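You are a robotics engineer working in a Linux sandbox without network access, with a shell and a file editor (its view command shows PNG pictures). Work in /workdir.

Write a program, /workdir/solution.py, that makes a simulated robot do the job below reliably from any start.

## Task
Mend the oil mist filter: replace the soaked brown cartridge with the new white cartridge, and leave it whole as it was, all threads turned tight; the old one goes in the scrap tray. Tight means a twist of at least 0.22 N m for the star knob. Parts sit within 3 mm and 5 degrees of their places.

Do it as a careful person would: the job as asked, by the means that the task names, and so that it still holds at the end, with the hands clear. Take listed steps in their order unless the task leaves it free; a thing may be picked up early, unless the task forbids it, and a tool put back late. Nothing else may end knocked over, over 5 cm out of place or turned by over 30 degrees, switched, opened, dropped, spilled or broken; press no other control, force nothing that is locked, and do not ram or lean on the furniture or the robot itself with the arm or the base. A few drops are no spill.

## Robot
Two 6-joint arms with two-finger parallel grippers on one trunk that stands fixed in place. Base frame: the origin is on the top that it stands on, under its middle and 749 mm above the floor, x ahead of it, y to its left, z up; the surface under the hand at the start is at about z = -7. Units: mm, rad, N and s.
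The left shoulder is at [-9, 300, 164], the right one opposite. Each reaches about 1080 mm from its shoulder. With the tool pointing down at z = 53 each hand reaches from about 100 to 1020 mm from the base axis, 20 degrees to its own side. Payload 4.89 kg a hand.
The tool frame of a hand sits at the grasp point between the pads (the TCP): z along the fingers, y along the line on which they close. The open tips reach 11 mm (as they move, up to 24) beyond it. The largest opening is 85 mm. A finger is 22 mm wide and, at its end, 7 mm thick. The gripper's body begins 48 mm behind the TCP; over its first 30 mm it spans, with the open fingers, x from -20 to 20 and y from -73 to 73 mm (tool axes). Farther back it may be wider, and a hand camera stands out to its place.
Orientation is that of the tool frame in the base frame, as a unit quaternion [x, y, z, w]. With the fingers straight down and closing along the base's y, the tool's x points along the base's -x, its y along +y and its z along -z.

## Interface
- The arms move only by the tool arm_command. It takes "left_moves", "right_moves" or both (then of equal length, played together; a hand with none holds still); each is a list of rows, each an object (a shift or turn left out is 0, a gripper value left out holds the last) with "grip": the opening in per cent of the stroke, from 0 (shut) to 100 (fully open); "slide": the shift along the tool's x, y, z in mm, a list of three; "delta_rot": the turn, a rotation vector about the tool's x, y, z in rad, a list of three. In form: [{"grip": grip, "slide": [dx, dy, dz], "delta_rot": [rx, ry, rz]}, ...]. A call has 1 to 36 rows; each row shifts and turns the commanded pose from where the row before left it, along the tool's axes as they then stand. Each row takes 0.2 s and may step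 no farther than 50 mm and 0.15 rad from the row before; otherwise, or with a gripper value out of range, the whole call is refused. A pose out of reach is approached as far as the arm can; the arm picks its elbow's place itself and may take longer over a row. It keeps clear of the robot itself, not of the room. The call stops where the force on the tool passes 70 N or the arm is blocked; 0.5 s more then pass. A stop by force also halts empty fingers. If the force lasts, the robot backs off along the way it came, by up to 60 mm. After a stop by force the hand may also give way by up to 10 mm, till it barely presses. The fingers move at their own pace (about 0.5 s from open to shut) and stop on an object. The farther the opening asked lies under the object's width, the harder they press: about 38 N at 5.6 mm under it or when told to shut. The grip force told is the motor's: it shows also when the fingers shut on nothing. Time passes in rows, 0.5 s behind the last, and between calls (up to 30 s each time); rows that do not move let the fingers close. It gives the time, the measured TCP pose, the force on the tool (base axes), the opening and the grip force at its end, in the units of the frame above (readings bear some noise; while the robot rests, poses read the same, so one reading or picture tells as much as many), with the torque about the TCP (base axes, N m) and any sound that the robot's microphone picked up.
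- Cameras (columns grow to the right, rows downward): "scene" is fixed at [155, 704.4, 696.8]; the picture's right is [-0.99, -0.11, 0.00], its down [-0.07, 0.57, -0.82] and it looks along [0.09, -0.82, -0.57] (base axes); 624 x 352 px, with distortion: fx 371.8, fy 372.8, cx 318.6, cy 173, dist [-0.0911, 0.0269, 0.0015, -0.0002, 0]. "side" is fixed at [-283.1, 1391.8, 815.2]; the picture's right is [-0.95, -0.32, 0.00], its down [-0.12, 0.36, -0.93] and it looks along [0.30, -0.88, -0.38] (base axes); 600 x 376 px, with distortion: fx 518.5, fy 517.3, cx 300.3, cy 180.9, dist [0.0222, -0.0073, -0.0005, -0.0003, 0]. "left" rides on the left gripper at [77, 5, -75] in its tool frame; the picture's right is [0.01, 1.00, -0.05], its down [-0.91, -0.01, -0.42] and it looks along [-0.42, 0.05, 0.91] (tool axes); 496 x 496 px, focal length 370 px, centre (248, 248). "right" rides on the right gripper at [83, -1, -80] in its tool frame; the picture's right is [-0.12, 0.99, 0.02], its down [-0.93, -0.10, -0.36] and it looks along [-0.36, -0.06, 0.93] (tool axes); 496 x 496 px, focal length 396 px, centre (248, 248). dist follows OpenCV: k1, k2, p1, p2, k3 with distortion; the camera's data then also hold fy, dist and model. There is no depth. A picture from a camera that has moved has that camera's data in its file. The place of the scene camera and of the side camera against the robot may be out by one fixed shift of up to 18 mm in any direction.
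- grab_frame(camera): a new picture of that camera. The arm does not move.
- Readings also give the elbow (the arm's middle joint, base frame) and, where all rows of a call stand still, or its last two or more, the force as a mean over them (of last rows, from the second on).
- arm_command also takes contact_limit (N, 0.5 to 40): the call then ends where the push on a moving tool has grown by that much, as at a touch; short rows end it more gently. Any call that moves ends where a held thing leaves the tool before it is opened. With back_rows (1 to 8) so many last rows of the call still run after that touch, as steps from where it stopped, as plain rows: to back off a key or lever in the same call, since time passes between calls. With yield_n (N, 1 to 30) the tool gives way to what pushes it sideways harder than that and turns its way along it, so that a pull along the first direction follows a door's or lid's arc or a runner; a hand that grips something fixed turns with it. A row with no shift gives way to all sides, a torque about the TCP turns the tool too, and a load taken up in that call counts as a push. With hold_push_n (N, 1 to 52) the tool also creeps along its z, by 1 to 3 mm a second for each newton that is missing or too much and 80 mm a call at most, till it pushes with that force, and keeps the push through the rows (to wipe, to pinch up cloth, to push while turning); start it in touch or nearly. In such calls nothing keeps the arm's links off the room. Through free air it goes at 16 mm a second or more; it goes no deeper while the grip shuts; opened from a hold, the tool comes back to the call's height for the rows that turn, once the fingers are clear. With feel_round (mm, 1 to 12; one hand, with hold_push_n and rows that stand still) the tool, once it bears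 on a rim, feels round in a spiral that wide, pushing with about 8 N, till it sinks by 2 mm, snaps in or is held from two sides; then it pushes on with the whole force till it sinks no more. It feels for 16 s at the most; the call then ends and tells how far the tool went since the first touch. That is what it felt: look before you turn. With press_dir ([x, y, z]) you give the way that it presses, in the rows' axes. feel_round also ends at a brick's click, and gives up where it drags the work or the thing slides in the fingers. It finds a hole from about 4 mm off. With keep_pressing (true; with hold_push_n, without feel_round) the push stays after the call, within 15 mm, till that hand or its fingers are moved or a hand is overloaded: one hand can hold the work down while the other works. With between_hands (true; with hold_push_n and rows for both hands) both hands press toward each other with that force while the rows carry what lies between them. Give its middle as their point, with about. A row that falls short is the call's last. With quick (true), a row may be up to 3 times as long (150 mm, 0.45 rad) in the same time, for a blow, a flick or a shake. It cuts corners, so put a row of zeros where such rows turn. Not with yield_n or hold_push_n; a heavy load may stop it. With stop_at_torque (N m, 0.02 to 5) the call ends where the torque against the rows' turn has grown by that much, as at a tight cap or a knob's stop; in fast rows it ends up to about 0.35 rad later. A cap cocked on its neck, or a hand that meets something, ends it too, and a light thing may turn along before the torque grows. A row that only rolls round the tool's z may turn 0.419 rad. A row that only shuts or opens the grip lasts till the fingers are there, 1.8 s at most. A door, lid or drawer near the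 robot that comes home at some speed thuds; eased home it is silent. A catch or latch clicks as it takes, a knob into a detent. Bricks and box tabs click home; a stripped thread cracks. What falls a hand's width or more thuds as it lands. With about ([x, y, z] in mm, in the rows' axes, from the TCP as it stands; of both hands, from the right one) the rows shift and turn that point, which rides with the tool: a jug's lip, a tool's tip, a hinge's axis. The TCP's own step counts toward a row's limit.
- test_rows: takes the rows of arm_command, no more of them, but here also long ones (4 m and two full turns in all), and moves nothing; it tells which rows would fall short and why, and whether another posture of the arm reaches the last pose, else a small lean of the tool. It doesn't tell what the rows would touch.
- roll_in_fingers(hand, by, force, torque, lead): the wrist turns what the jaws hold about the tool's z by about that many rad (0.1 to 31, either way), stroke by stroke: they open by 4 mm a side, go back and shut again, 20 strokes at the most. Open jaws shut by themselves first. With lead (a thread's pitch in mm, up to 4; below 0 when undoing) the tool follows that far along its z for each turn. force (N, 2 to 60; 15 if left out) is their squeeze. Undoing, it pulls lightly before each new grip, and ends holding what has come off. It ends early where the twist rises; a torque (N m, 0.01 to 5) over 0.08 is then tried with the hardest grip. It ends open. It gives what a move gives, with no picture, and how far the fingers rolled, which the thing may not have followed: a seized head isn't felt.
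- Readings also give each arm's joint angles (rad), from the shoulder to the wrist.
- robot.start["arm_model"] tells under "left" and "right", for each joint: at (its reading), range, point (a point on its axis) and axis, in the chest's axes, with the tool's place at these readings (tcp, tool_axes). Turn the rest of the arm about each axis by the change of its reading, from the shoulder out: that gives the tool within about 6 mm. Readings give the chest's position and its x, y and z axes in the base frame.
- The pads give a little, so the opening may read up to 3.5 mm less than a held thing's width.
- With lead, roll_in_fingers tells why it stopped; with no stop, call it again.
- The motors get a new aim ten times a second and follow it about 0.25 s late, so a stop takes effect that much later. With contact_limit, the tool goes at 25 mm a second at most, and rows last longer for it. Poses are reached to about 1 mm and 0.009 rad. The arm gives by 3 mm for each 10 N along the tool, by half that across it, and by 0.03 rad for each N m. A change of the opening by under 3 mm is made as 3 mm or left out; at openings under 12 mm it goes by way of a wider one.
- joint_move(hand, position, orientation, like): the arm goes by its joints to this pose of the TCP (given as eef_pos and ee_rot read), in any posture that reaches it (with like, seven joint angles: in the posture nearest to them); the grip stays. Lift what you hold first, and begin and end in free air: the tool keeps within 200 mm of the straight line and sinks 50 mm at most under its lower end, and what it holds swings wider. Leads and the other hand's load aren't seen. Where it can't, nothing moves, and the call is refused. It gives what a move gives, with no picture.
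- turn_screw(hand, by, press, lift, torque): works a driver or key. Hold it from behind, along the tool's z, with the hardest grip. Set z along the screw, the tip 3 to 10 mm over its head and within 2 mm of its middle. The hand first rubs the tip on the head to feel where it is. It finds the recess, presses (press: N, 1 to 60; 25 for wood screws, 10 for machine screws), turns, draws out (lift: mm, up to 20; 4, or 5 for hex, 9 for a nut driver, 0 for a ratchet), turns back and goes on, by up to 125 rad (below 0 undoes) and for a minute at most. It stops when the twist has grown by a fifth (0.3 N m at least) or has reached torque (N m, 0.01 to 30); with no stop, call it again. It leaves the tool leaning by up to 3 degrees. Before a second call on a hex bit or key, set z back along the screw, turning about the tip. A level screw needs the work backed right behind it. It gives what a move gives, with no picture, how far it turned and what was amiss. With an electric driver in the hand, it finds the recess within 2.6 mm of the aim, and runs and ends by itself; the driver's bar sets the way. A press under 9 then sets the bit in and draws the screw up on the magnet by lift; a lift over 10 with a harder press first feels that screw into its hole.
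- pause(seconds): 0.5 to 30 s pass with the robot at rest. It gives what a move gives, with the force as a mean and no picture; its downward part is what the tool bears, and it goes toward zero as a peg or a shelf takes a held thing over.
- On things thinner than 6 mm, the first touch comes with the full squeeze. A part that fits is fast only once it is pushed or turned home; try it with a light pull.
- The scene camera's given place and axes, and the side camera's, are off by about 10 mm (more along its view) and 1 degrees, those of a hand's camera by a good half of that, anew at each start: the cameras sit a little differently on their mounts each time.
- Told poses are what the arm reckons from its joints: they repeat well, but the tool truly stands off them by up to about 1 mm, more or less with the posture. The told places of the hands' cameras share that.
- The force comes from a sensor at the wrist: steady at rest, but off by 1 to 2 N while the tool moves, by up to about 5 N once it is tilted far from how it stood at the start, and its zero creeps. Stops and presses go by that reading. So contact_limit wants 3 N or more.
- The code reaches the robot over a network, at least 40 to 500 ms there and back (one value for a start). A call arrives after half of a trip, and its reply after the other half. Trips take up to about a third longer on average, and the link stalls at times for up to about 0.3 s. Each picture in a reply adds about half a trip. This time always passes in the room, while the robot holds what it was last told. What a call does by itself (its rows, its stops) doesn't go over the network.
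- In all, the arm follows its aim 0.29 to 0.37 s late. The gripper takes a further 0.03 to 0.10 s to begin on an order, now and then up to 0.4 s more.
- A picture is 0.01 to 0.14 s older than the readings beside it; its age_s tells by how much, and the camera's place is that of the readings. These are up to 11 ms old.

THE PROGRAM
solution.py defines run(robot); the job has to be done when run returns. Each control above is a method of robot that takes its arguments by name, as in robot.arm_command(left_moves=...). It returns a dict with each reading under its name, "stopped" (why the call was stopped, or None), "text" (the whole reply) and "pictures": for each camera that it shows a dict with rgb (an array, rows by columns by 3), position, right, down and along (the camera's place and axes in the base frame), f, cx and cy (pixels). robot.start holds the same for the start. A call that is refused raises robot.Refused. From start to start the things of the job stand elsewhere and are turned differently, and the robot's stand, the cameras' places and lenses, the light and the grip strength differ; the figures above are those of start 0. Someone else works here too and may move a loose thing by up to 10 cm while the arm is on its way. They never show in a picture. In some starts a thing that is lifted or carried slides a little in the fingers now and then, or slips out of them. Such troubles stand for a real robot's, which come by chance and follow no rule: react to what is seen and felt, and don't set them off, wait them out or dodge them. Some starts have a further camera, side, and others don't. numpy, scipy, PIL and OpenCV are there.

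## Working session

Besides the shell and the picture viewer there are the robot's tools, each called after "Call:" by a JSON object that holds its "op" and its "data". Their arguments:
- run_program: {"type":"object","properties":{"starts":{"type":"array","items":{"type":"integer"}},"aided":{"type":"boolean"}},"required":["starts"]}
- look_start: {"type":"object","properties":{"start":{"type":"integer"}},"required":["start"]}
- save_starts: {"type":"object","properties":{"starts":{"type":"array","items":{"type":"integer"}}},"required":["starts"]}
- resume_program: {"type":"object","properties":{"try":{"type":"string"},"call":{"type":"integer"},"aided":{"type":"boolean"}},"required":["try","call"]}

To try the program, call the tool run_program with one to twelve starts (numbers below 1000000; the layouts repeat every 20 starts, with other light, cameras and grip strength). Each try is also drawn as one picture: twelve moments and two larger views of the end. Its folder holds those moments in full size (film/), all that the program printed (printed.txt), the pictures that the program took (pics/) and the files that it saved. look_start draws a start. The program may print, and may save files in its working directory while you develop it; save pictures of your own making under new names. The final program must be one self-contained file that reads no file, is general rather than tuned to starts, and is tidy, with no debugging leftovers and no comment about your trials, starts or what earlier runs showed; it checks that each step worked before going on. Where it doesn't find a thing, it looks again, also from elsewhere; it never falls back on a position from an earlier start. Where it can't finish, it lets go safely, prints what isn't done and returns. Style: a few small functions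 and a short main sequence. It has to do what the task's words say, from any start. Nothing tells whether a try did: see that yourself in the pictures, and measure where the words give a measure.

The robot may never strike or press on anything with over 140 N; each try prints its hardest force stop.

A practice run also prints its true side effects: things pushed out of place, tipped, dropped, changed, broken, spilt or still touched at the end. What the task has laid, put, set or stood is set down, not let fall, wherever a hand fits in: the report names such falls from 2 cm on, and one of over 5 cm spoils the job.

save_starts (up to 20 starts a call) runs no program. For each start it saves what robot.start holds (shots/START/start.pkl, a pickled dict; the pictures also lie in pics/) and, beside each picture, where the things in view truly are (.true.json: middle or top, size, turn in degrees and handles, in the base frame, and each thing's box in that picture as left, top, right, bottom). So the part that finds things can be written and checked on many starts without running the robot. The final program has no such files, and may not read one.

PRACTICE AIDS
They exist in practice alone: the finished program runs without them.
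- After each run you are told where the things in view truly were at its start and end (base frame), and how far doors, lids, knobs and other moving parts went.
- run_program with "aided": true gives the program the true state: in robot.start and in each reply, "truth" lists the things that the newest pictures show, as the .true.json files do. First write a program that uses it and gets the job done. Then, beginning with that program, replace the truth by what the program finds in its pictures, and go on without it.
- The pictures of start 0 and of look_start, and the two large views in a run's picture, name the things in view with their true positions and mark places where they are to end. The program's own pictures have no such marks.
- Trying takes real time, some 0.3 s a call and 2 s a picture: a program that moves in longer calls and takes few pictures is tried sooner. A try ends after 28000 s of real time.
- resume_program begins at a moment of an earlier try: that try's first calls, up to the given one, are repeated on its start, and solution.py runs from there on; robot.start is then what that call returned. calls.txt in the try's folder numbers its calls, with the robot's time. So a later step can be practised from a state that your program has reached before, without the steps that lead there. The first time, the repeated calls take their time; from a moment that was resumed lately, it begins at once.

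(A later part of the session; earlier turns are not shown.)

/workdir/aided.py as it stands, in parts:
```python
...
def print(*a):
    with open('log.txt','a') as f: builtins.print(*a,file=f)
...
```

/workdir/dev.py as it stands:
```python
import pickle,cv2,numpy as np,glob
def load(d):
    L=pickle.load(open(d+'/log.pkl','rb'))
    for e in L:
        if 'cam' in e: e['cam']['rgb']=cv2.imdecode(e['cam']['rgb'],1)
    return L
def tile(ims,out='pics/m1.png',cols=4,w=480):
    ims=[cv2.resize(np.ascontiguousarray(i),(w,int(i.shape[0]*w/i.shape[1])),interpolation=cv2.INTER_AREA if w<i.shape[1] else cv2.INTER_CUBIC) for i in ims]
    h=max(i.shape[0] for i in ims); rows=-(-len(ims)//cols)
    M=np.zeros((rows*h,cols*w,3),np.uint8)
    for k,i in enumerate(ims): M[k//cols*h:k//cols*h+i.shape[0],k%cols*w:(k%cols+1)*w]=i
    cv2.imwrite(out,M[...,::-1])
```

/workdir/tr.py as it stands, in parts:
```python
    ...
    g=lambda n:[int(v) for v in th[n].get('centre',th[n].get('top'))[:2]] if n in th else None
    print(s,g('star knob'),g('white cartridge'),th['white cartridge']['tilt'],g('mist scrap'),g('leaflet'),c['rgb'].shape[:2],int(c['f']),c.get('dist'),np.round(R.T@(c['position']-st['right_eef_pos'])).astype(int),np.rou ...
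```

View /workdir/pics/m1.png

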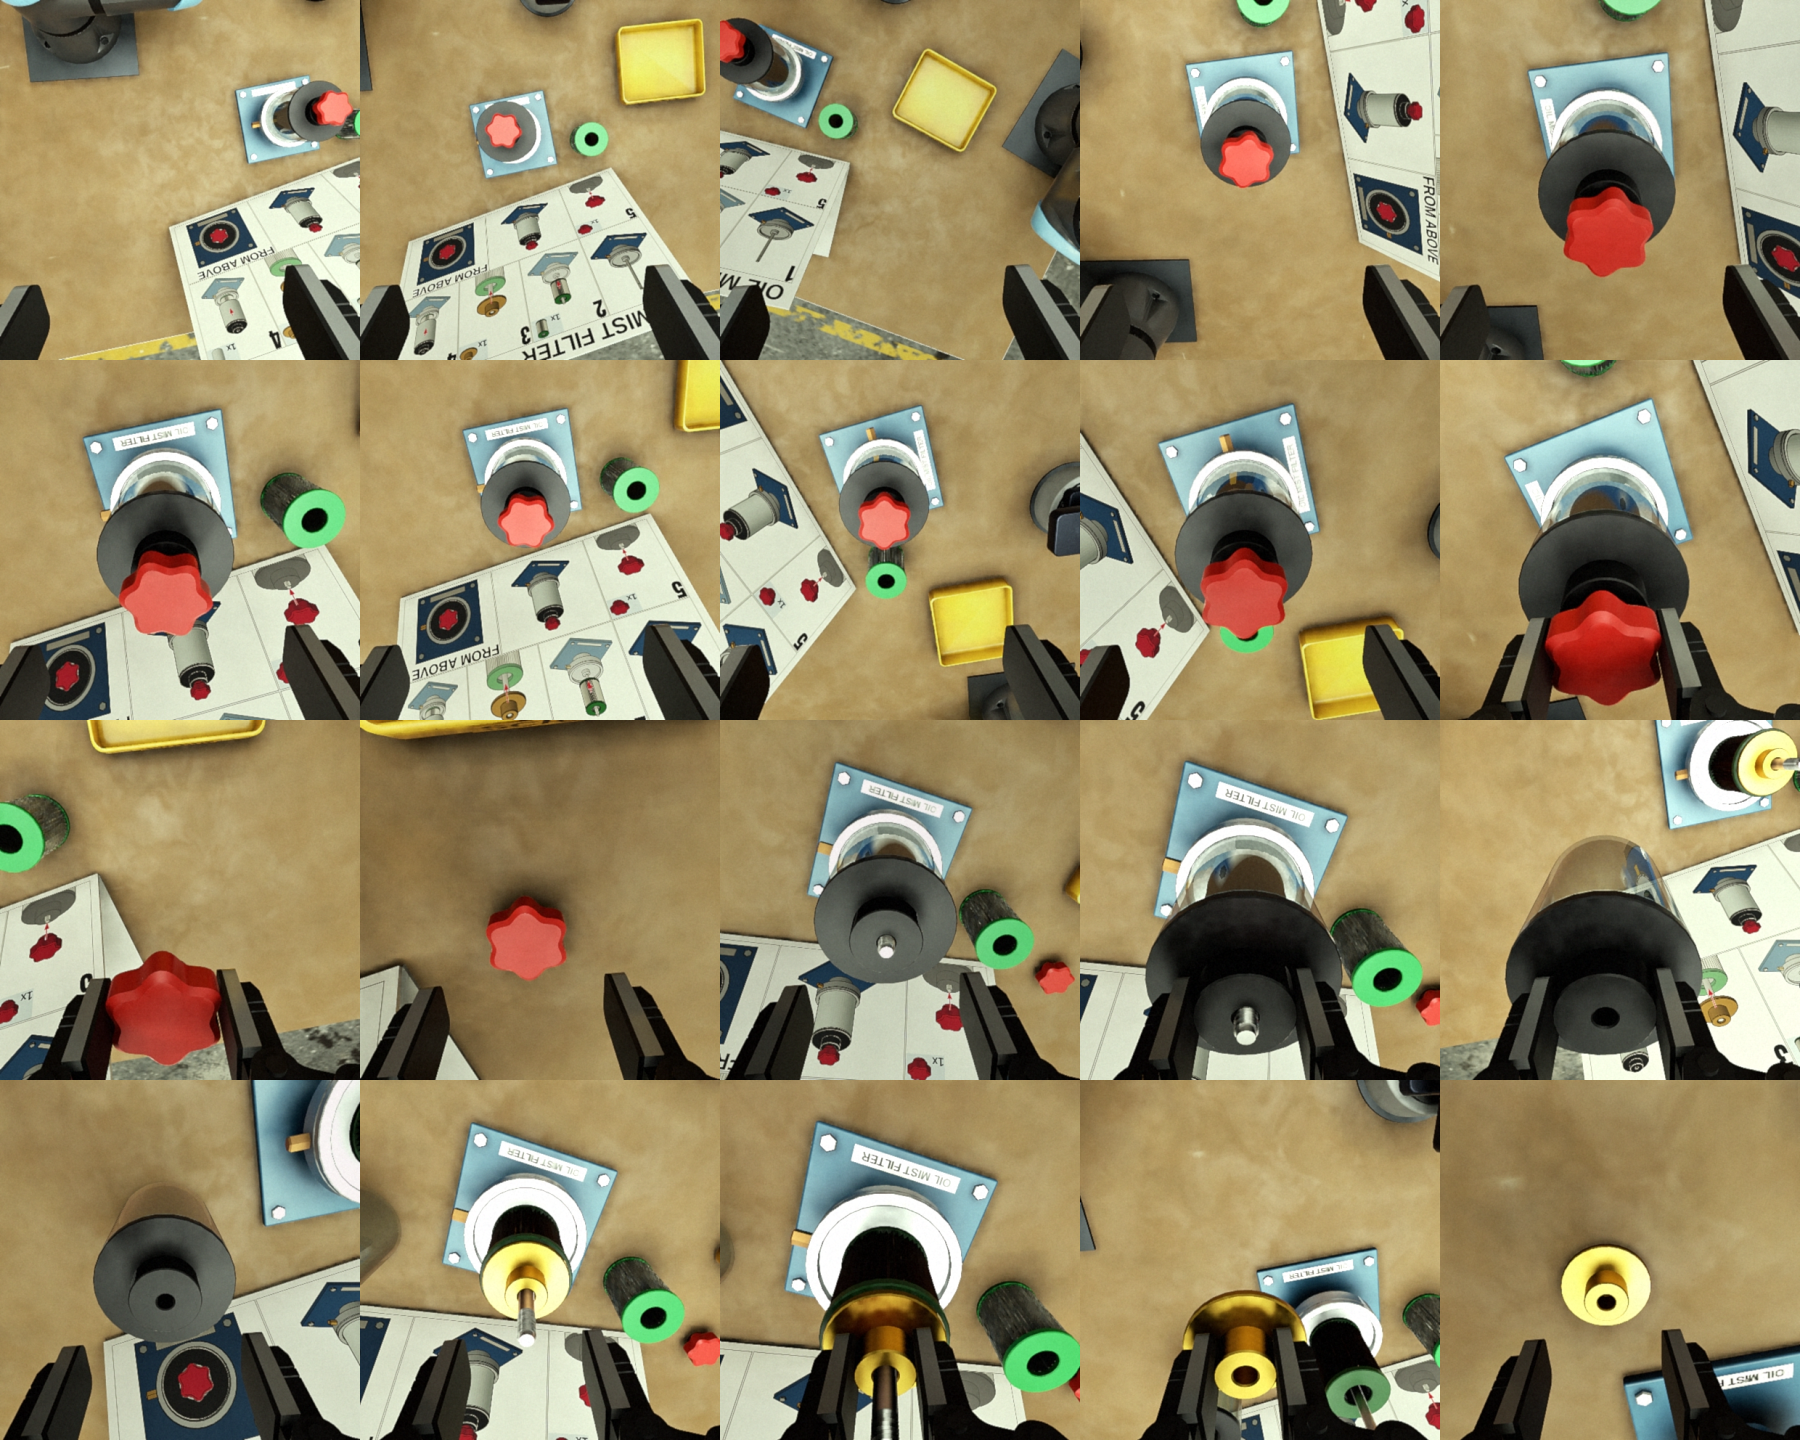

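View /workdir/pics/m2.png

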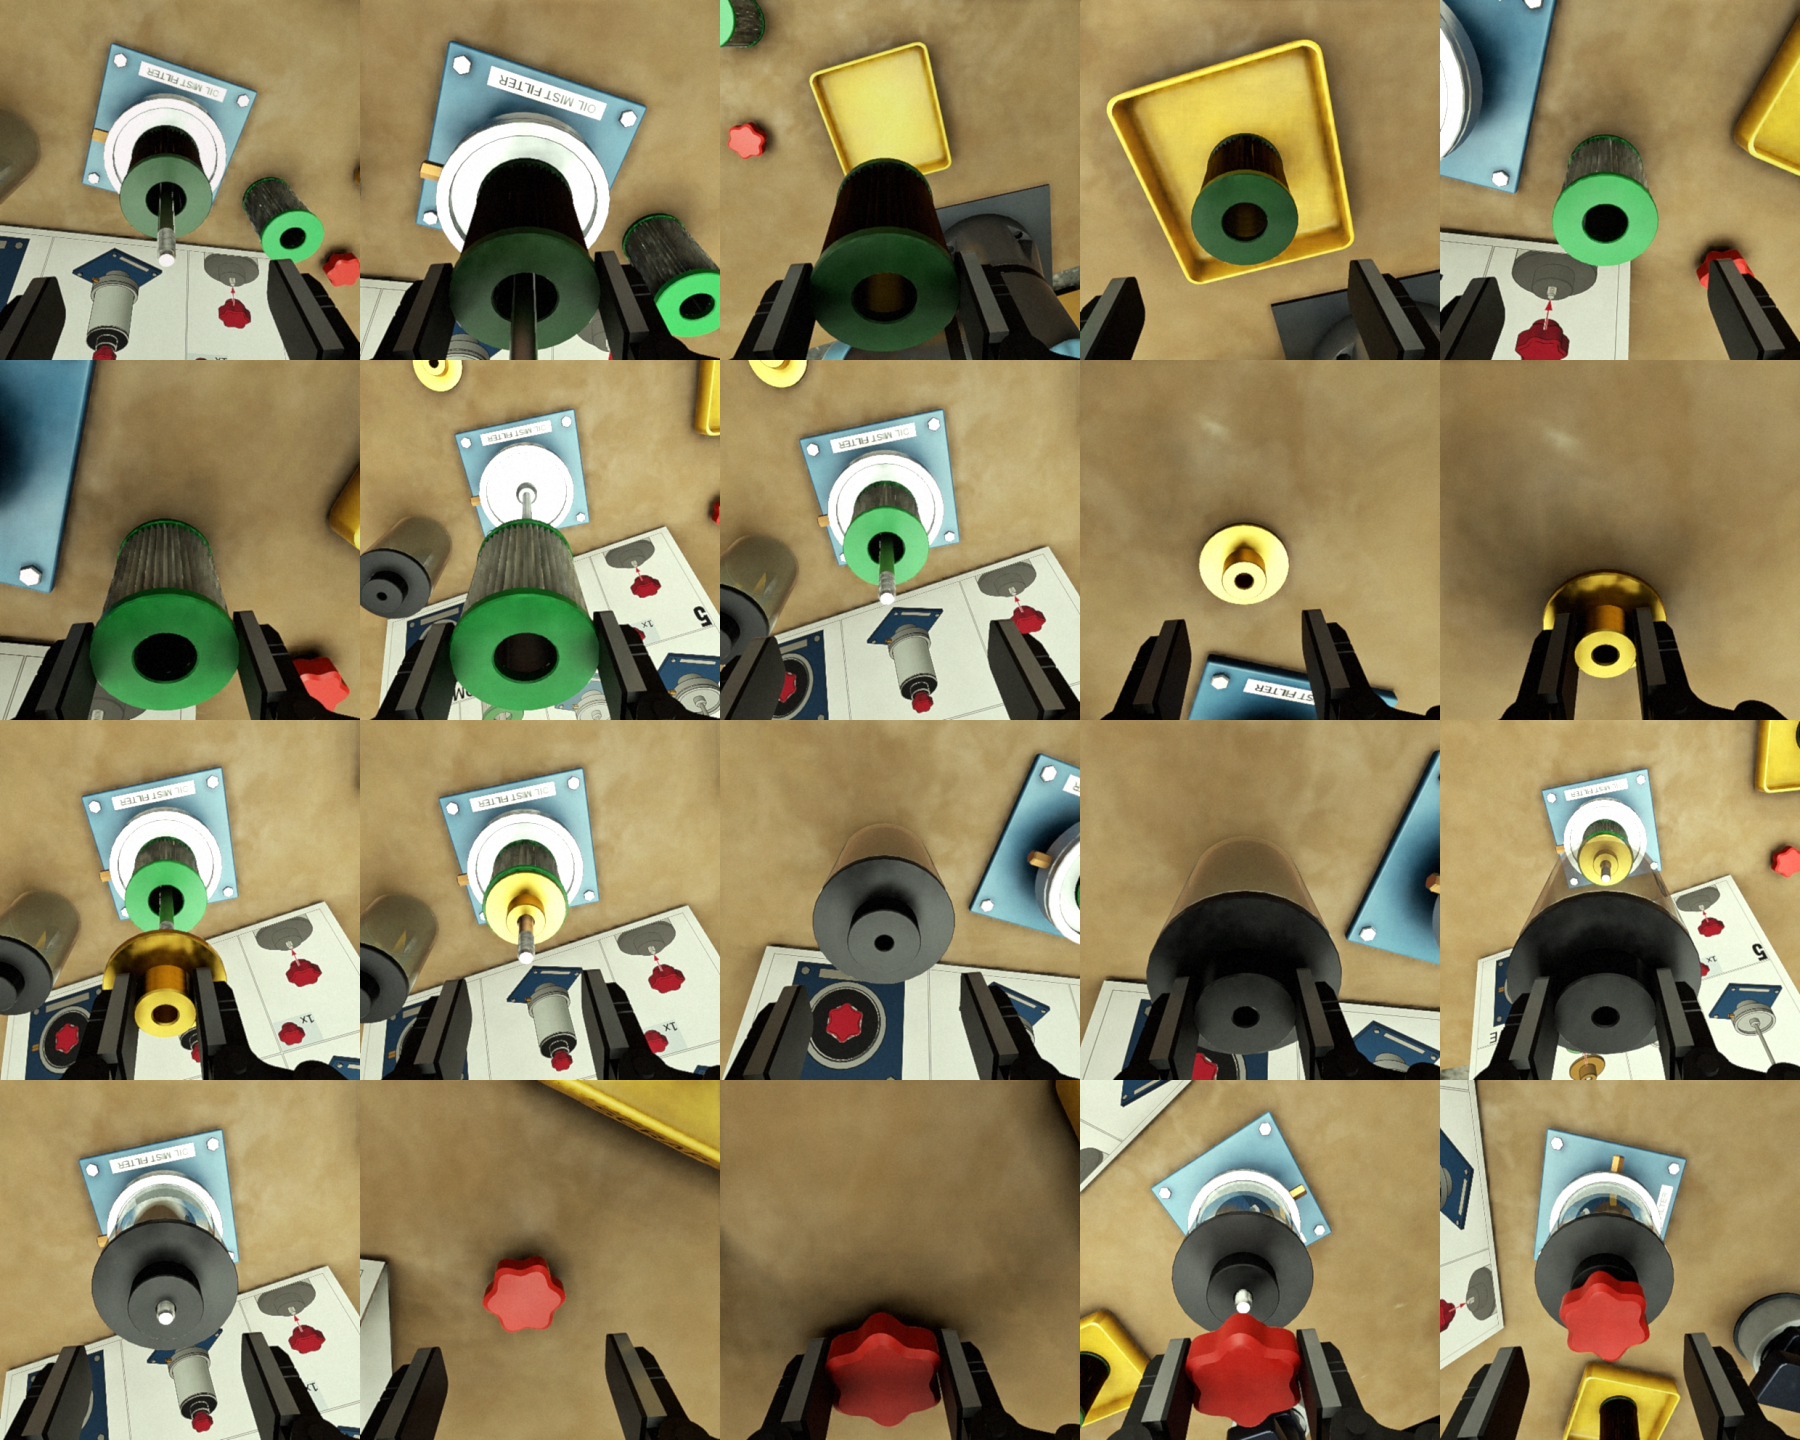

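```bash
cd /workdir && ls runs/011_start13 && cat runs/011_start13/*.txt | grep -iv "^[0-9 ]*\(arm_command\|grab\)" | tail -5 | cut -c1-300; cat > vis.py <<'EOF'
import cv2
import numpy as np
from scipy.optimize import least_squares
from scipy.spatial.transform import Rotation as Rot

RNG = np.random.default_rng(0)
BLURS = (6.0, 2.5, 0.8)


def edge_fields(rgb):
    """Edge direction (as a doubled angle) and presence at each pixel, from coarse to fine."""
    img = cv2.GaussianBlur(np.sqrt(rgb.astype(np.float32) + 10), (0, 0), 0.9)
    gx, gy = (cv2.Sobel(img, -1, *d, scale=1 / 8) for d in ((1, 0), (0, 1)))
    xx, yy, xy = (gx * gx).sum(2), (gy * gy).sum(2), (gx * gy).sum(2)
    peak = cv2.dilate(xx + yy, np.ones((5, 5))) + 0.03
    field = np.dstack([xx - yy, 2 * xy]) / peak[..., None]
    return [cv2.GaussianBlur(field, (0, 0), b) * np.float32(np.hypot(1, b)) for b in BLURS]


class View:
    def __init__(self, picture, fix=np.zeros(6)):
        self.rgb = picture["rgb"]
        self.f, self.centre = picture["f"], np.array([picture["cx"], picture["cy"]])
        axes = np.array([picture["right"], picture["down"], picture["along"]]).T
        self.position = picture["position"] + axes @ fix[:3]
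        self.axes = axes @ Rot.from_rotvec(fix[3:]).as_matrix()
        self.edges = edge_fields(self.rgb)

    def project(self, points):
        q = (points - self.position) @ self.axes
        return (q[..., :2] / np.maximum(q[..., 2:], 1) * self.f + self.centre).astype(np.float32)

    def on_level(self, pixels, z):
        rays = np.c_[(pixels - self.centre) / self.f, np.ones(len(pixels))] @ self.axes.T
        return self.position + rays * ((z - self.position[2]) / rays[:, 2])[:, None]


def sample(image, pixels):
    return cv2.remap(image, pixels, None, cv2.INTER_LINEAR)


def outline(rings, n=36):
    a = (np.arange(n) + 0.25) * 2 * np.pi / n
    def at(a):
        return np.concatenate([np.c_[(r + l * np.cos(6 * a)) * np.cos(a), (r + l * np.cos(6 * a)) * np.sin(a), np.full(n, z)] for r, z, l in rings])
    return at(a), at(a + 0.02)


def seen(points, eyes, solids):
    """For each eye, which points no cylinder hides; all in the part's own frame."""
    d = eyes[:, None] - points
    nearest = -(d[..., :2] * points[:, :2]).sum(-1) / (d[..., :2] ** 2).sum(-1)
    visible = np.ones(nearest.shape, bool)
    for r, top, foot in solids:
        a, b = (top - 0.2 - points[:, 2]) / d[..., 2], (foot + 0.2 - points[:, 2]) / d[..., 2]
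        enter, leave = np.maximum(np.minimum(a, b), 0), np.maximum(a, b)
        q = points[:, :2] + d[..., :2] * np.clip(nearest, enter, leave)[..., None]
        visible &= (leave < 0) | ((q ** 2).sum(-1) > (r - 0.2) ** 2)
    return visible


def turn_of(poses):
    poses=np.atleast_2d(poses)
    return (Rot.from_rotvec(poses[:, 3:] * [1, 1, 0]) * Rot.from_rotvec(poses[:, 3:] * [0, 0, 1])).as_matrix()


def match(views, shape, s, poses, level, draw=None):
    rings, solids = shape
    points, ahead = outline(rings)
    R = turn_of(poses)
    world, ahead = (poses[:, None, :3] + s * p @ R.transpose(0, 2, 1) for p in (points, ahead))
    total = count = 0
    for k,v in enumerate(views):
        px = v.project(world)
        t = v.project(ahead) - px
        e = sample(v.edges[level], px)
        agree = -(e[..., 0] * (t[..., 0] ** 2 - t[..., 1] ** 2) + 2 * e[..., 1] * t[..., 0] * t[..., 1]) / ((t ** 2).sum(-1) + 1e-9)
        vis = seen(points, np.einsum("nij,ni->nj", R, v.position - poses[:, :3]) / s, solids)
        total = total + (np.minimum(agree,1) * vis).sum(1)
        count = count + vis.sum(1)
        if draw is not None: draw.append((px[0][vis[0]],agree[0][vis[0]]))
    return total / count


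def evolve(score, poses, spread, rounds=(6,8,14), n=150, keep=16):
    for level,rr in enumerate(rounds):
        for i in range(rr):
            sc = score(poses, level)
            order = np.argsort(-sc)[:keep]
            best = poses[order]
            a, b, c = best[RNG.integers(len(best), size=(3, n))]
            noise = RNG.normal(size=a.shape) * spread * 0.3 ** (level + i / rr) * RNG.random((n,1))
            poses = np.r_[best, a + (b - c) * RNG.random((n, 1)) + noise]
    return best[0], sc[order[0]]


def overlay(views, shape, s, pose, zoom=4, pad=14):
    d=[]; match(views, shape, s, pose[None], 2, d); out=[]
    for v,(px,ag) in zip(views,d):
        c=(px.min(0)+px.max(0))/2; h=int((px.max(0)-px.min(0)).max()/2+pad); z=600/(2*h)
        M=np.array([[z,0,-z*(c[0]-h)],[0,z,-z*(c[1]-h)]])
        im=cv2.warpAffine(v.rgb,M,(600,600),flags=cv2.INTER_CUBIC)
        im=(255*(im/255.)**0.7).astype(np.uint8)
        for p,a in zip(px,ag): cv2.circle(im,tuple(np.round(M@np.r_[p,1]).astype(int).tolist()),2,(0,255,255) if a>0.4 else (255,0,255),-1)
        out.append(im)
    return out
EOF
cat > t1.py <<'EOF'
from vis import *; from dev import *; import time
KN=([(17,0,1.7),(18.1,-1.5,1.9),(18.1,-16,1.9),(11,-24,0)],[(16.2,0,-16),(11,-16,-24)])
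HD=([(5.5,0,0),(17.5,0,0),(17.5,-13,0),(38,-13,0),(38,-19,0),(38,-114,0)],[(17.5,0,-13),(38,-13,-114)])
RT=([(5,0,0),(11,0,0),(11,-14,0),(24,-14,0),(24,-18,0),(5,-18,0)],[(11,0,-14),(24,-14,-18)])
CT=([(11,0,0),(26,0,0),(26,-4,0),(26,-66,0),(26,-70,0),(11,-70,0)],[(26,0,-70)])
SH={'star knob':KN,'filter hood':HD,'brass retainer':RT,'white cartridge':CT,'soaked brown cartridge':CT}
if __name__=='__main__':
  L=load('runs/011_start3'); T=L[0]['T']; s=(T['filter hood']['foot_top_z'][1]-T['white cartridge']['foot_top_z'][0])/170
  ims=[]
  for i in (12,39,33,35,29,31,25,27):
    e=L[i]; n=e['tag'].split(' ',1)[1]; t=e['T'][n]; v=[View(e['cam'])]
    p0=np.r_[t['centre'][:2],t['foot_top_z'][1],0,0,0]; sp=np.array([4,4,4,0.01,0.01,.5])
    t0=time.time(); p,sc=evolve(lambda P,l:match(v,SH[n],s,P,l),p0+RNG.normal(size=(600,6))*sp,sp)
    print(e['tag'],np.round(p-p0,2),round(sc,2),round(time.time()-t0,2)); ims+=overlay(v,SH[n],s,p)
  tile(ims,cols=4,w=480)
EOF
python t1.py
```

```text
calls.txt
film
film.png
log.pkl
log.txt
pics
printed.txt
solution.py
SLIP t 193.1 p [320.4  -9.7 307.7] d [0. 0. 0.] yaw -0.0 w 0.0 gf 25.7 F [ 0.2  0.1 -0.2] T [-0.01, 0.04, 0.01] ['heard: thud', 'stopped in row 6 (right hand): the held thing left the tool; the comma'] ('| TRUE', [377.0, 62.0, 39.0], [56.6, 71.7, -268.7], 81.0, 105)
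LANDED t 203.4 p [308.6 169.1 469.8] d [-1.4 -0.9 -0.2] yaw 0.6 w 85.2 gf 0.0 F [-0.3 -0.4  0.7] T [0.08, -0.04, -0.01] [] ('| TRUE', [363.0, 34.0, 30.0], [54.4, -135.1, -439.8], 101.0, 90)
FALLEN t 206.6 p [362.6  33.6 259.8] d [-0.4 -0.4 -0.2] yaw 0 w 85.2 gf 0.1 F [-0.2  0.3  0.2] T [-0.03, -0.05, 0.03] [] ('| TRUE', [363.0, 34.0, 30.0], [0.4, 0.4, -229.8], 101.0, 90)
FALLEN t 210.6 p [362.8  33.8 259.8] d [-0.2 -0.2 -0.2] yaw 1.5 w 85.2 gf 0.0 F [ 0.2  0.1 -0.9] T [-0.01, 0.01, -0.02] [] ('| TRUE', [363.0, 34.0, 30.0], [0.2, 0.2, -229.8], 101.0, 90)
gave up
left star knob [ 1.31 -7.64 -1.3   0.   -0.01  1.05] 0.49 0.14
held star knob [ 9.74  3.63  4.31  0.01  0.04 -0.32] 0.33 0.14
above filter hood [ 4.11 -6.85 -2.22 -0.01  0.02 -1.12] 0.48 0.22
held filter hood [-0.86 -7.31 -0.07 -0.02 -0.04  0.43] 0.3 0.22
above brass retainer [ 4.42 -6.62 -2.18 -0.01  0.01 -0.52] 0.65 0.21
held brass retainer [ 1.25 -6.62 -0.64 -0.01  0.03 -3.1 ] 0.55 0.21
above white cartridge [ 3.23 -6.12 -0.21 -0.01  0.    1.24] 0.75 0.18
held white cartridge [-0.4  -6.68 -0.61 -0.01 -0.   -1.18] 0.65 0.18
```

View /workdir/pics/m1.png

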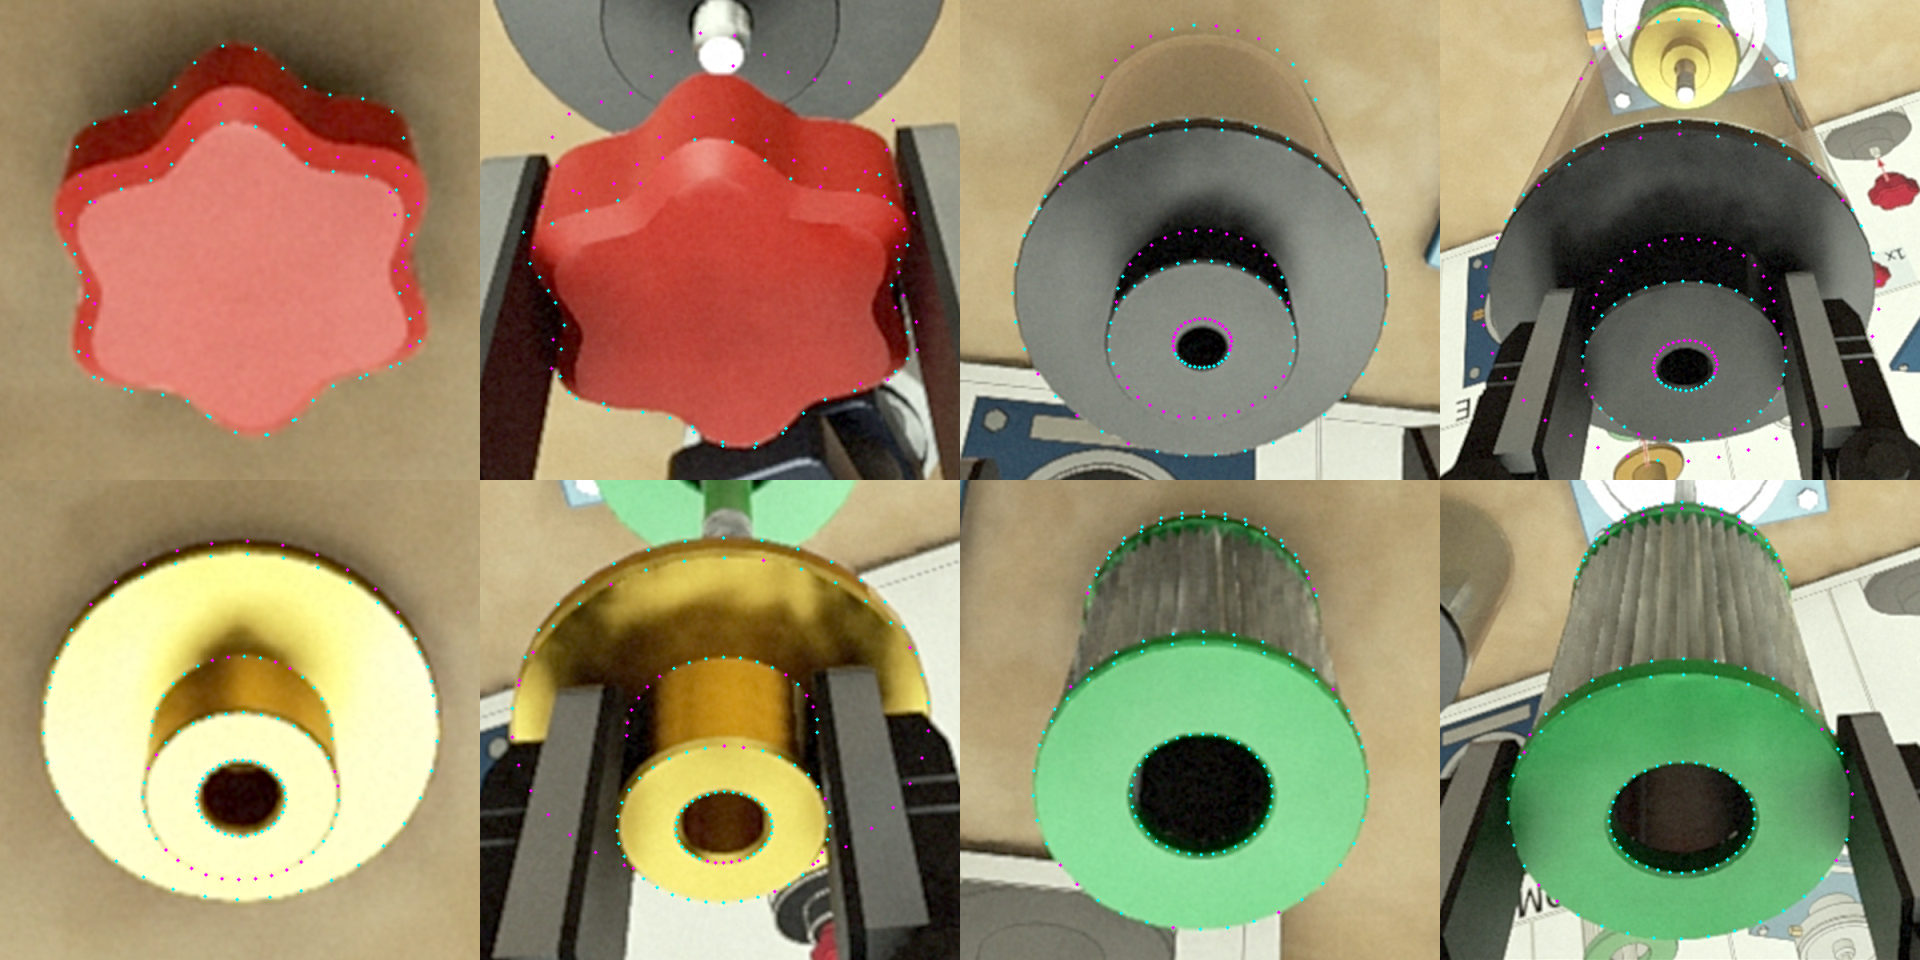

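```bash
cd /workdir && cat > t2.py <<'EOF'
from vis import *; from dev import *; import time,sys
def KN(g): return ([(g[0],0,g[1]),(20-g[2],-g[3],g[2]),(20-g[2],-g[4],g[2]),(11,-24,0)],[(g[0]-g[1],0,-g[4]),(20-2*g[2],-g[3],-g[4]),(11,-g[4],-24)])
def HD(g): return ([(g[0],0,0),(g[1],0,0),(g[1],-g[2],0),(38,-g[2],0),(38,-g[3],0),(g[4],-114,0)],[(g[1],0,-g[2]),(38,-g[2],-g[3]),(g[4],-g[3],-114)])
def RT(g): return ([(g[0],0,0),(g[1],0,0),(g[1],-g[2],0),(24,-g[2],0),(24,-g[3],0)],[(g[1],0,-g[2]),(24,-g[2],-g[3])])
def CT(g): return ([(g[0],0,0),(26,0,0),(26,-g[1],0),(26,-g[2],0)],[(26,0,-g[2])])
M={'star knob':(KN,[16,1.8,2,2,16]),'filter hood':(HD,[4.8,17.5,14,18,37]),'brass retainer':(RT,[4.8,11,14,18]),'white cartridge':(CT,[11,4,70])}
D={n:[] for n in M}
for st in (0,2,3,5,7,15,19):
    L=load('runs/011_start%d'%st); T=L[0]['T']; s=(T['filter hood']['foot_top_z'][1]-T['white cartridge']['foot_top_z'][0])/170
    for e in L:
        if e['tag'].split(' ')[0] in('above','held','left') and e['tag'].split(' ',1)[1] in M:
            n=e['tag'].split(' ',1)[1]; t=e['T'][n]
            if e['tag'][0]=='a' and np.linalg.norm(np.array(t['centre'][:2])-T['star knob']['centre'][:2])<20: continue
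            D[n].append([e['cam'],s,np.r_[t['centre'][:2],t['foot_top_z'][1],0,0,0],st,e['tag']])
res={}
for n,(fn,g) in M.items():
    g=np.array(g,float); V=[[View(d[0])] for d in D[n]]; P=[]
    for v,d in zip(V,D[n]):
        sp=np.array([4,4,4,0.01,0.01,.5])
        P.append(max((evolve(lambda Q,l:match(v,fn(g),d[1],Q,l),d[2]+RNG.normal(size=(1000,6))*sp,sp,rounds=r) for r in ((6,8,14),(0,10,14))),key=lambda r:r[1]))
    for it in range(4):
        for k in range(len(g)):
            cand=g[k]+np.arange(-1.5,1.51,0.1); sc=[]
            for c in cand:
                h=g.copy(); h[k]=c; sc.append(np.mean([match(v,fn(h),d[1],p[0][None],2)[0] for v,d,p in zip(V,D[n],P)]))
            g[k]=cand[np.argmax(sc)]
        sp=np.array([2,2,2,0.02,0.02,.1])
        P=[evolve(lambda Q,l:match(v,fn(g),d[1],Q,l),p[0]+RNG.normal(size=(200,6))*sp*.3,sp,rounds=(0,0,14)) for v,d,p in zip(V,D[n],P)]
        print(n,np.round(g,2),np.round(np.mean([p[1] for p in P]),3),flush=True)
    print(np.round([p[1] for p in P],2))
    res[n]=[(d,p) for d,p in zip(D[n],P)]
pickle.dump(res,open('/tmp/res.pkl','wb'))
EOF
python t2.py
```

```text
star knob [15.8  1.6  1.8  2.1 14.5] 0.596
star knob [15.8  1.6  1.8  2.2 13.3] 0.635
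star knob [15.8  1.6  1.8  2.2 13.3] 0.636
star knob [15.8  1.6  1.8  2.2 13.3] 0.636
[0.51 0.71 0.71 0.53 0.57 0.74 0.75 0.59 0.53 0.74 0.72 0.53 0.46 0.68
 0.68 0.44 0.55 0.7  0.68 0.59 0.54 0.79 0.76 0.56 0.58 0.81 0.77 0.6 ]
filter hood [ 4.8 17.6 14.8 19.5 36.9] 0.541
filter hood [ 4.7 17.7 15.3 20.1 36.8] 0.568
filter hood [ 4.7 17.8 15.5 20.4 36.7] 0.577
filter hood [ 4.7 17.8 15.6 20.7 36.7] 0.58
[0.43 0.65 0.63 0.45 0.62 0.68 0.66 0.58 0.46 0.64 0.66 0.45 0.42 0.62
 0.63 0.42 0.47 0.66 0.64 0.48 0.65 0.67 0.68 0.61 0.49 0.68 0.68 0.52]
brass retainer [ 4.8 10.9 14.1 18.1] 0.622
brass retainer [ 4.8 10.9 14.1 18.1] 0.622
brass retainer [ 4.8 10.9 14.1 18.1] 0.622
brass retainer [ 4.8 10.9 14.1 18.1] 0.622
[0.52 0.69 0.68 0.58 0.54 0.63 0.68 0.57 0.61 0.69 0.69 0.56 0.46 0.64
 0.65 0.66 0.46 0.59 0.69 0.69 0.55 0.61 0.7  0.69 0.64 0.57 0.72 0.71
 0.56]
white cartridge [11.  4. 70.] 0.763
white cartridge [11.  4. 70.] 0.763
white cartridge [11.  4. 70.] 0.763
white cartridge [11.  4. 70.] 0.763
[0.78 0.7  0.88 0.78 0.8  0.71 0.75 0.6  0.76 0.73 0.83 0.78 0.83 0.75]
```

```bash
cd /workdir && sed -e "s/^M={.*/M={'filter hood':(HD,[4.75,18,16,22,36.7])}/" -e "s#/tmp/res.pkl#/tmp/res_h.pkl#" t2.py > t3.py && python t3.py && cat > t4.py <<'EOF'
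from vis import *; from dev import *
HD=([(4.75,0,0),(18,0,0),(18,-16,0),(38,-16,0),(38,-22,0),(37,-114,0)],[(18,0,-16),(38,-16,-22),(37,-22,-114)])
L=load('runs/011_start13'); T=L[0]['T']; s=(T['filter hood']['foot_top_z'][1]-T['white cartridge']['foot_top_z'][0])/170
ims=[]
for e in L:
    if e['tag'].startswith('fallen'):
        t=e['T']['filter hood']; v=[View(e['cam'])]
        h=RNG.random(4000)*2*np.pi; ax=np.c_[np.cos(h),np.sin(h),0*h]
        P=np.c_[t['centre']+ax*57*s+RNG.normal(size=(4000,3))*5,-np.sin(h)*np.pi/2,np.cos(h)*np.pi/2,0*h]
        p,sc=evolve(lambda Q,l:match(v,HD,s,Q,l),P,np.array([4,4,4,.1,.1,0])); print(p,sc,np.linalg.norm(p[3:5])); ims+=overlay(v,HD,s,p)
tile(ims,cols=2,w=600)
# colours
res=pickle.load(open('/tmp/res.pkl','rb'))
for n,r in res.items():
    print(n)
    for d,(p,sc) in r:
        if d[4].startswith('left'): continue
        v=View(d[0]); a=np.linspace(0,6.28,40); rr={'star knob':11,'filter hood':12,'brass retainer':8,'white cartridge':19}[n]
        px=v.project(p[:3]+np.c_[np.cos(a),np.sin(a),0*a]*rr*d[1]); c=np.median(sample(v.rgb,px[None])[0],0); tb=np.median(v.rgb[:120].reshape(-1,3),0)
        f=lambda c:cv2.cvtColor(np.uint8([[c]]),cv2.COLOR_RGB2HSV)[0,0].tolist()
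        print(d[3],d[4][0],f(c),f(tb) if n=='white cartridge' else '',end=' | ')
    print()
EOF
python t4.py
```

```text
filter hood [ 4.75 17.9  16.   21.9  36.9 ] 0.588
filter hood [ 4.75 17.8  16.   21.8  37.  ] 0.591
filter hood [ 4.75 17.8  16.   21.7  37.  ] 0.592
filter hood [ 4.75 17.8  16.   21.6  37.  ] 0.592
[0.47 0.64 0.64 0.48 0.64 0.69 0.67 0.6  0.51 0.64 0.65 0.5  0.46 0.63
 0.63 0.45 0.48 0.64 0.63 0.49 0.65 0.66 0.67 0.61 0.55 0.67 0.67 0.53]
[345.64283382  80.79415513  37.63440208  -1.48932119  -0.39924164
   0.        ] 0.39360105991363525 1.5419051508729684
[374.58767679 -14.53952194  -3.35098852   1.44645917   0.80347468
   0.        ] 0.31389782293056084 1.6546346087610495
star knob
0 h [2, 227, 99]  | 0 a [3, 185, 154]  | 0 h [2, 226, 105]  | 2 h [4, 190, 158]  | 2 a [5, 163, 251]  | 2 h [3, 224, 174]  | 3 h [3, 193, 168]  | 3 a [4, 153, 214]  | 3 h [2, 211, 172]  | 5 h [178, 184, 137]  | 5 a [179, 142, 187]  | 5 h [178, 211, 127]  | 7 h [1, 171, 152]  | 7 a [1, 139, 214]  | 7 h [1, 204, 144]  | 15 h [3, 177, 154]  | 15 a [2, 126, 215]  | 15 h [4, 214, 143]  | 19 h [3, 189, 132]  | 19 a [3, 178, 208]  | 19 h [2, 236, 118]  | 
filter hood
0 h [15, 28, 36]  | 0 a [23, 30, 69]  | 0 h [23, 26, 40]  | 2 h [33, 48, 64]  | 2 a [35, 43, 102]  | 2 h [30, 47, 43]  | 3 h [38, 19, 55]  | 3 a [46, 25, 110]  | 3 h [39, 26, 69]  | 5 h [42, 34, 38]  | 5 a [51, 22, 83]  | 5 h [45, 21, 48]  | 7 h [20, 19, 41]  | 7 a [0, 5, 95]  | 7 h [0, 14, 55]  | 15 h [107, 22, 82]  | 15 a [110, 29, 106]  | 15 h [107, 24, 73]  | 19 h [45, 12, 43]  | 19 a [60, 8, 93]  | 19 h [45, 11, 48]  | 
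brass retainer
0 h [22, 170, 188]  | 0 a [24, 148, 224]  | 0 h [21, 177, 169]  | 2 h [21, 208, 120]  | 2 a [30, 149, 255]  | 2 h [22, 191, 186]  | 3 h [27, 153, 250]  | 3 a [30, 74, 255]  | 3 h [27, 165, 230]  | 5 h [22, 181, 149]  | 5 a [26, 150, 242]  | 5 a [26, 152, 230]  | 5 h [23, 174, 176]  | 7 h [22, 183, 206]  | 7 a [27, 117, 248]  | 7 h [22, 180, 212]  | 15 h [27, 117, 222]  | 15 a [34, 57, 230]  | 15 h [25, 135, 214]  | 19 h [22, 192, 162]  | 19 a [27, 143, 234]  | 19 h [24, 175, 191]  | 
white cartridge
0 a [62, 129, 127] [39, 27, 121] | 0 h [62, 132, 93] [21, 105, 121] | 2 a [61, 126, 206] [18, 135, 178] | 2 h [62, 152, 144] [18, 128, 199] | 3 a [65, 126, 202] [21, 107, 157] | 3 h [63, 143, 146] [21, 108, 179] | 5 a [65, 135, 170] [23, 109, 129] | 5 h [65, 158, 102] [23, 105, 153] | 7 a [67, 133, 142] [11, 119, 107] | 7 h [65, 133, 96] [13, 126, 154] | 15 a [72, 103, 169] [165, 26, 97] | 15 h [69, 116, 108] [6, 55, 135] | 19 a [65, 131, 161] [9, 82, 93] | 19 h [64, 144, 90] [10, 77, 99] | 
```

View /workdir/pics/m1.png

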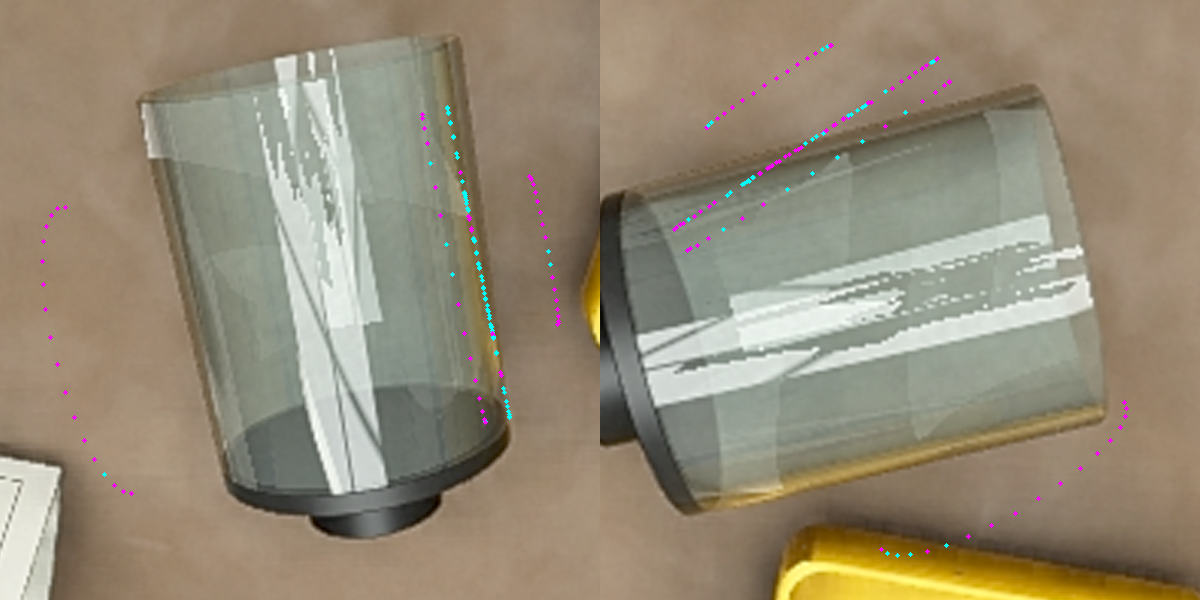

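```bash
cd /workdir && cat > t5.py <<'EOF'
from dev import *
ims=[]
for st in (0,2,4,5,7,11,12,13,15,19):
    L=load('runs/011_start%d'%st); ims.append(L[1]['cam']['rgb'])
for st in range(20,34):
    S=pickle.load(open('shots/%d/start.pkl'%st,'rb')); ims.append(S['pictures']['right']['rgb'])
tile(ims,cols=8,w=240)
for st in range(40):
    S=pickle.load(open('shots/%d/start.pkl'%st,'rb')); im=S['pictures']['right']['rgb']
    h=cv2.cvtColor(im[:250],cv2.COLOR_RGB2HSV).reshape(-1,3); c=np.median(im[:250].reshape(-1,3)[(h[:,2]>60)&((h[:,0]<25)|(h[:,0]>170))],0)
    print(st,cv2.cvtColor(np.uint8([[c]]),cv2.COLOR_RGB2HSV)[0,0].tolist(),end=' | ')
EOF
python t5.py
```

```text
0 [21, 108, 120] | 1 [18, 120, 125] | 2 [18, 129, 204] | 3 [21, 113, 179] | 4 [16, 102, 128] | 5 [24, 106, 149] | 6 [21, 47, 142] | 7 [13, 121, 175] | 8 [11, 79, 165] | 9 [13, 122, 146] | 10 [12, 90, 195] | 11 [11, 111, 122] | 12 [21, 107, 155] | 13 [15, 106, 118] | 14 [14, 89, 143] | 15 [6, 58, 145] | 16 [14, 87, 137] | 17 [16, 111, 138] | 18 [16, 114, 98] | 19 [9, 80, 112] | 20 [20, 118, 128] | 21 [13, 87, 152] | 22 [14, 95, 129] | 23 [9, 121, 118] | 24 [23, 20, 208] | 25 [21, 114, 105] | 26 [16, 125, 126] | 27 [12, 125, 218] | 28 [12, 88, 133] | 29 [17, 114, 176] | 30 [13, 72, 131] | 31 [12, 74, 114] | 32 [18, 93, 132] | 33 [10, 62, 157] | 34 [18, 107, 150] | 35 [13, 113, 162] | 36 [23, 105, 129] | 37 [5, 76, 185] | 38 [11, 92, 150] | 39 [23, 108, 130] | 
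```

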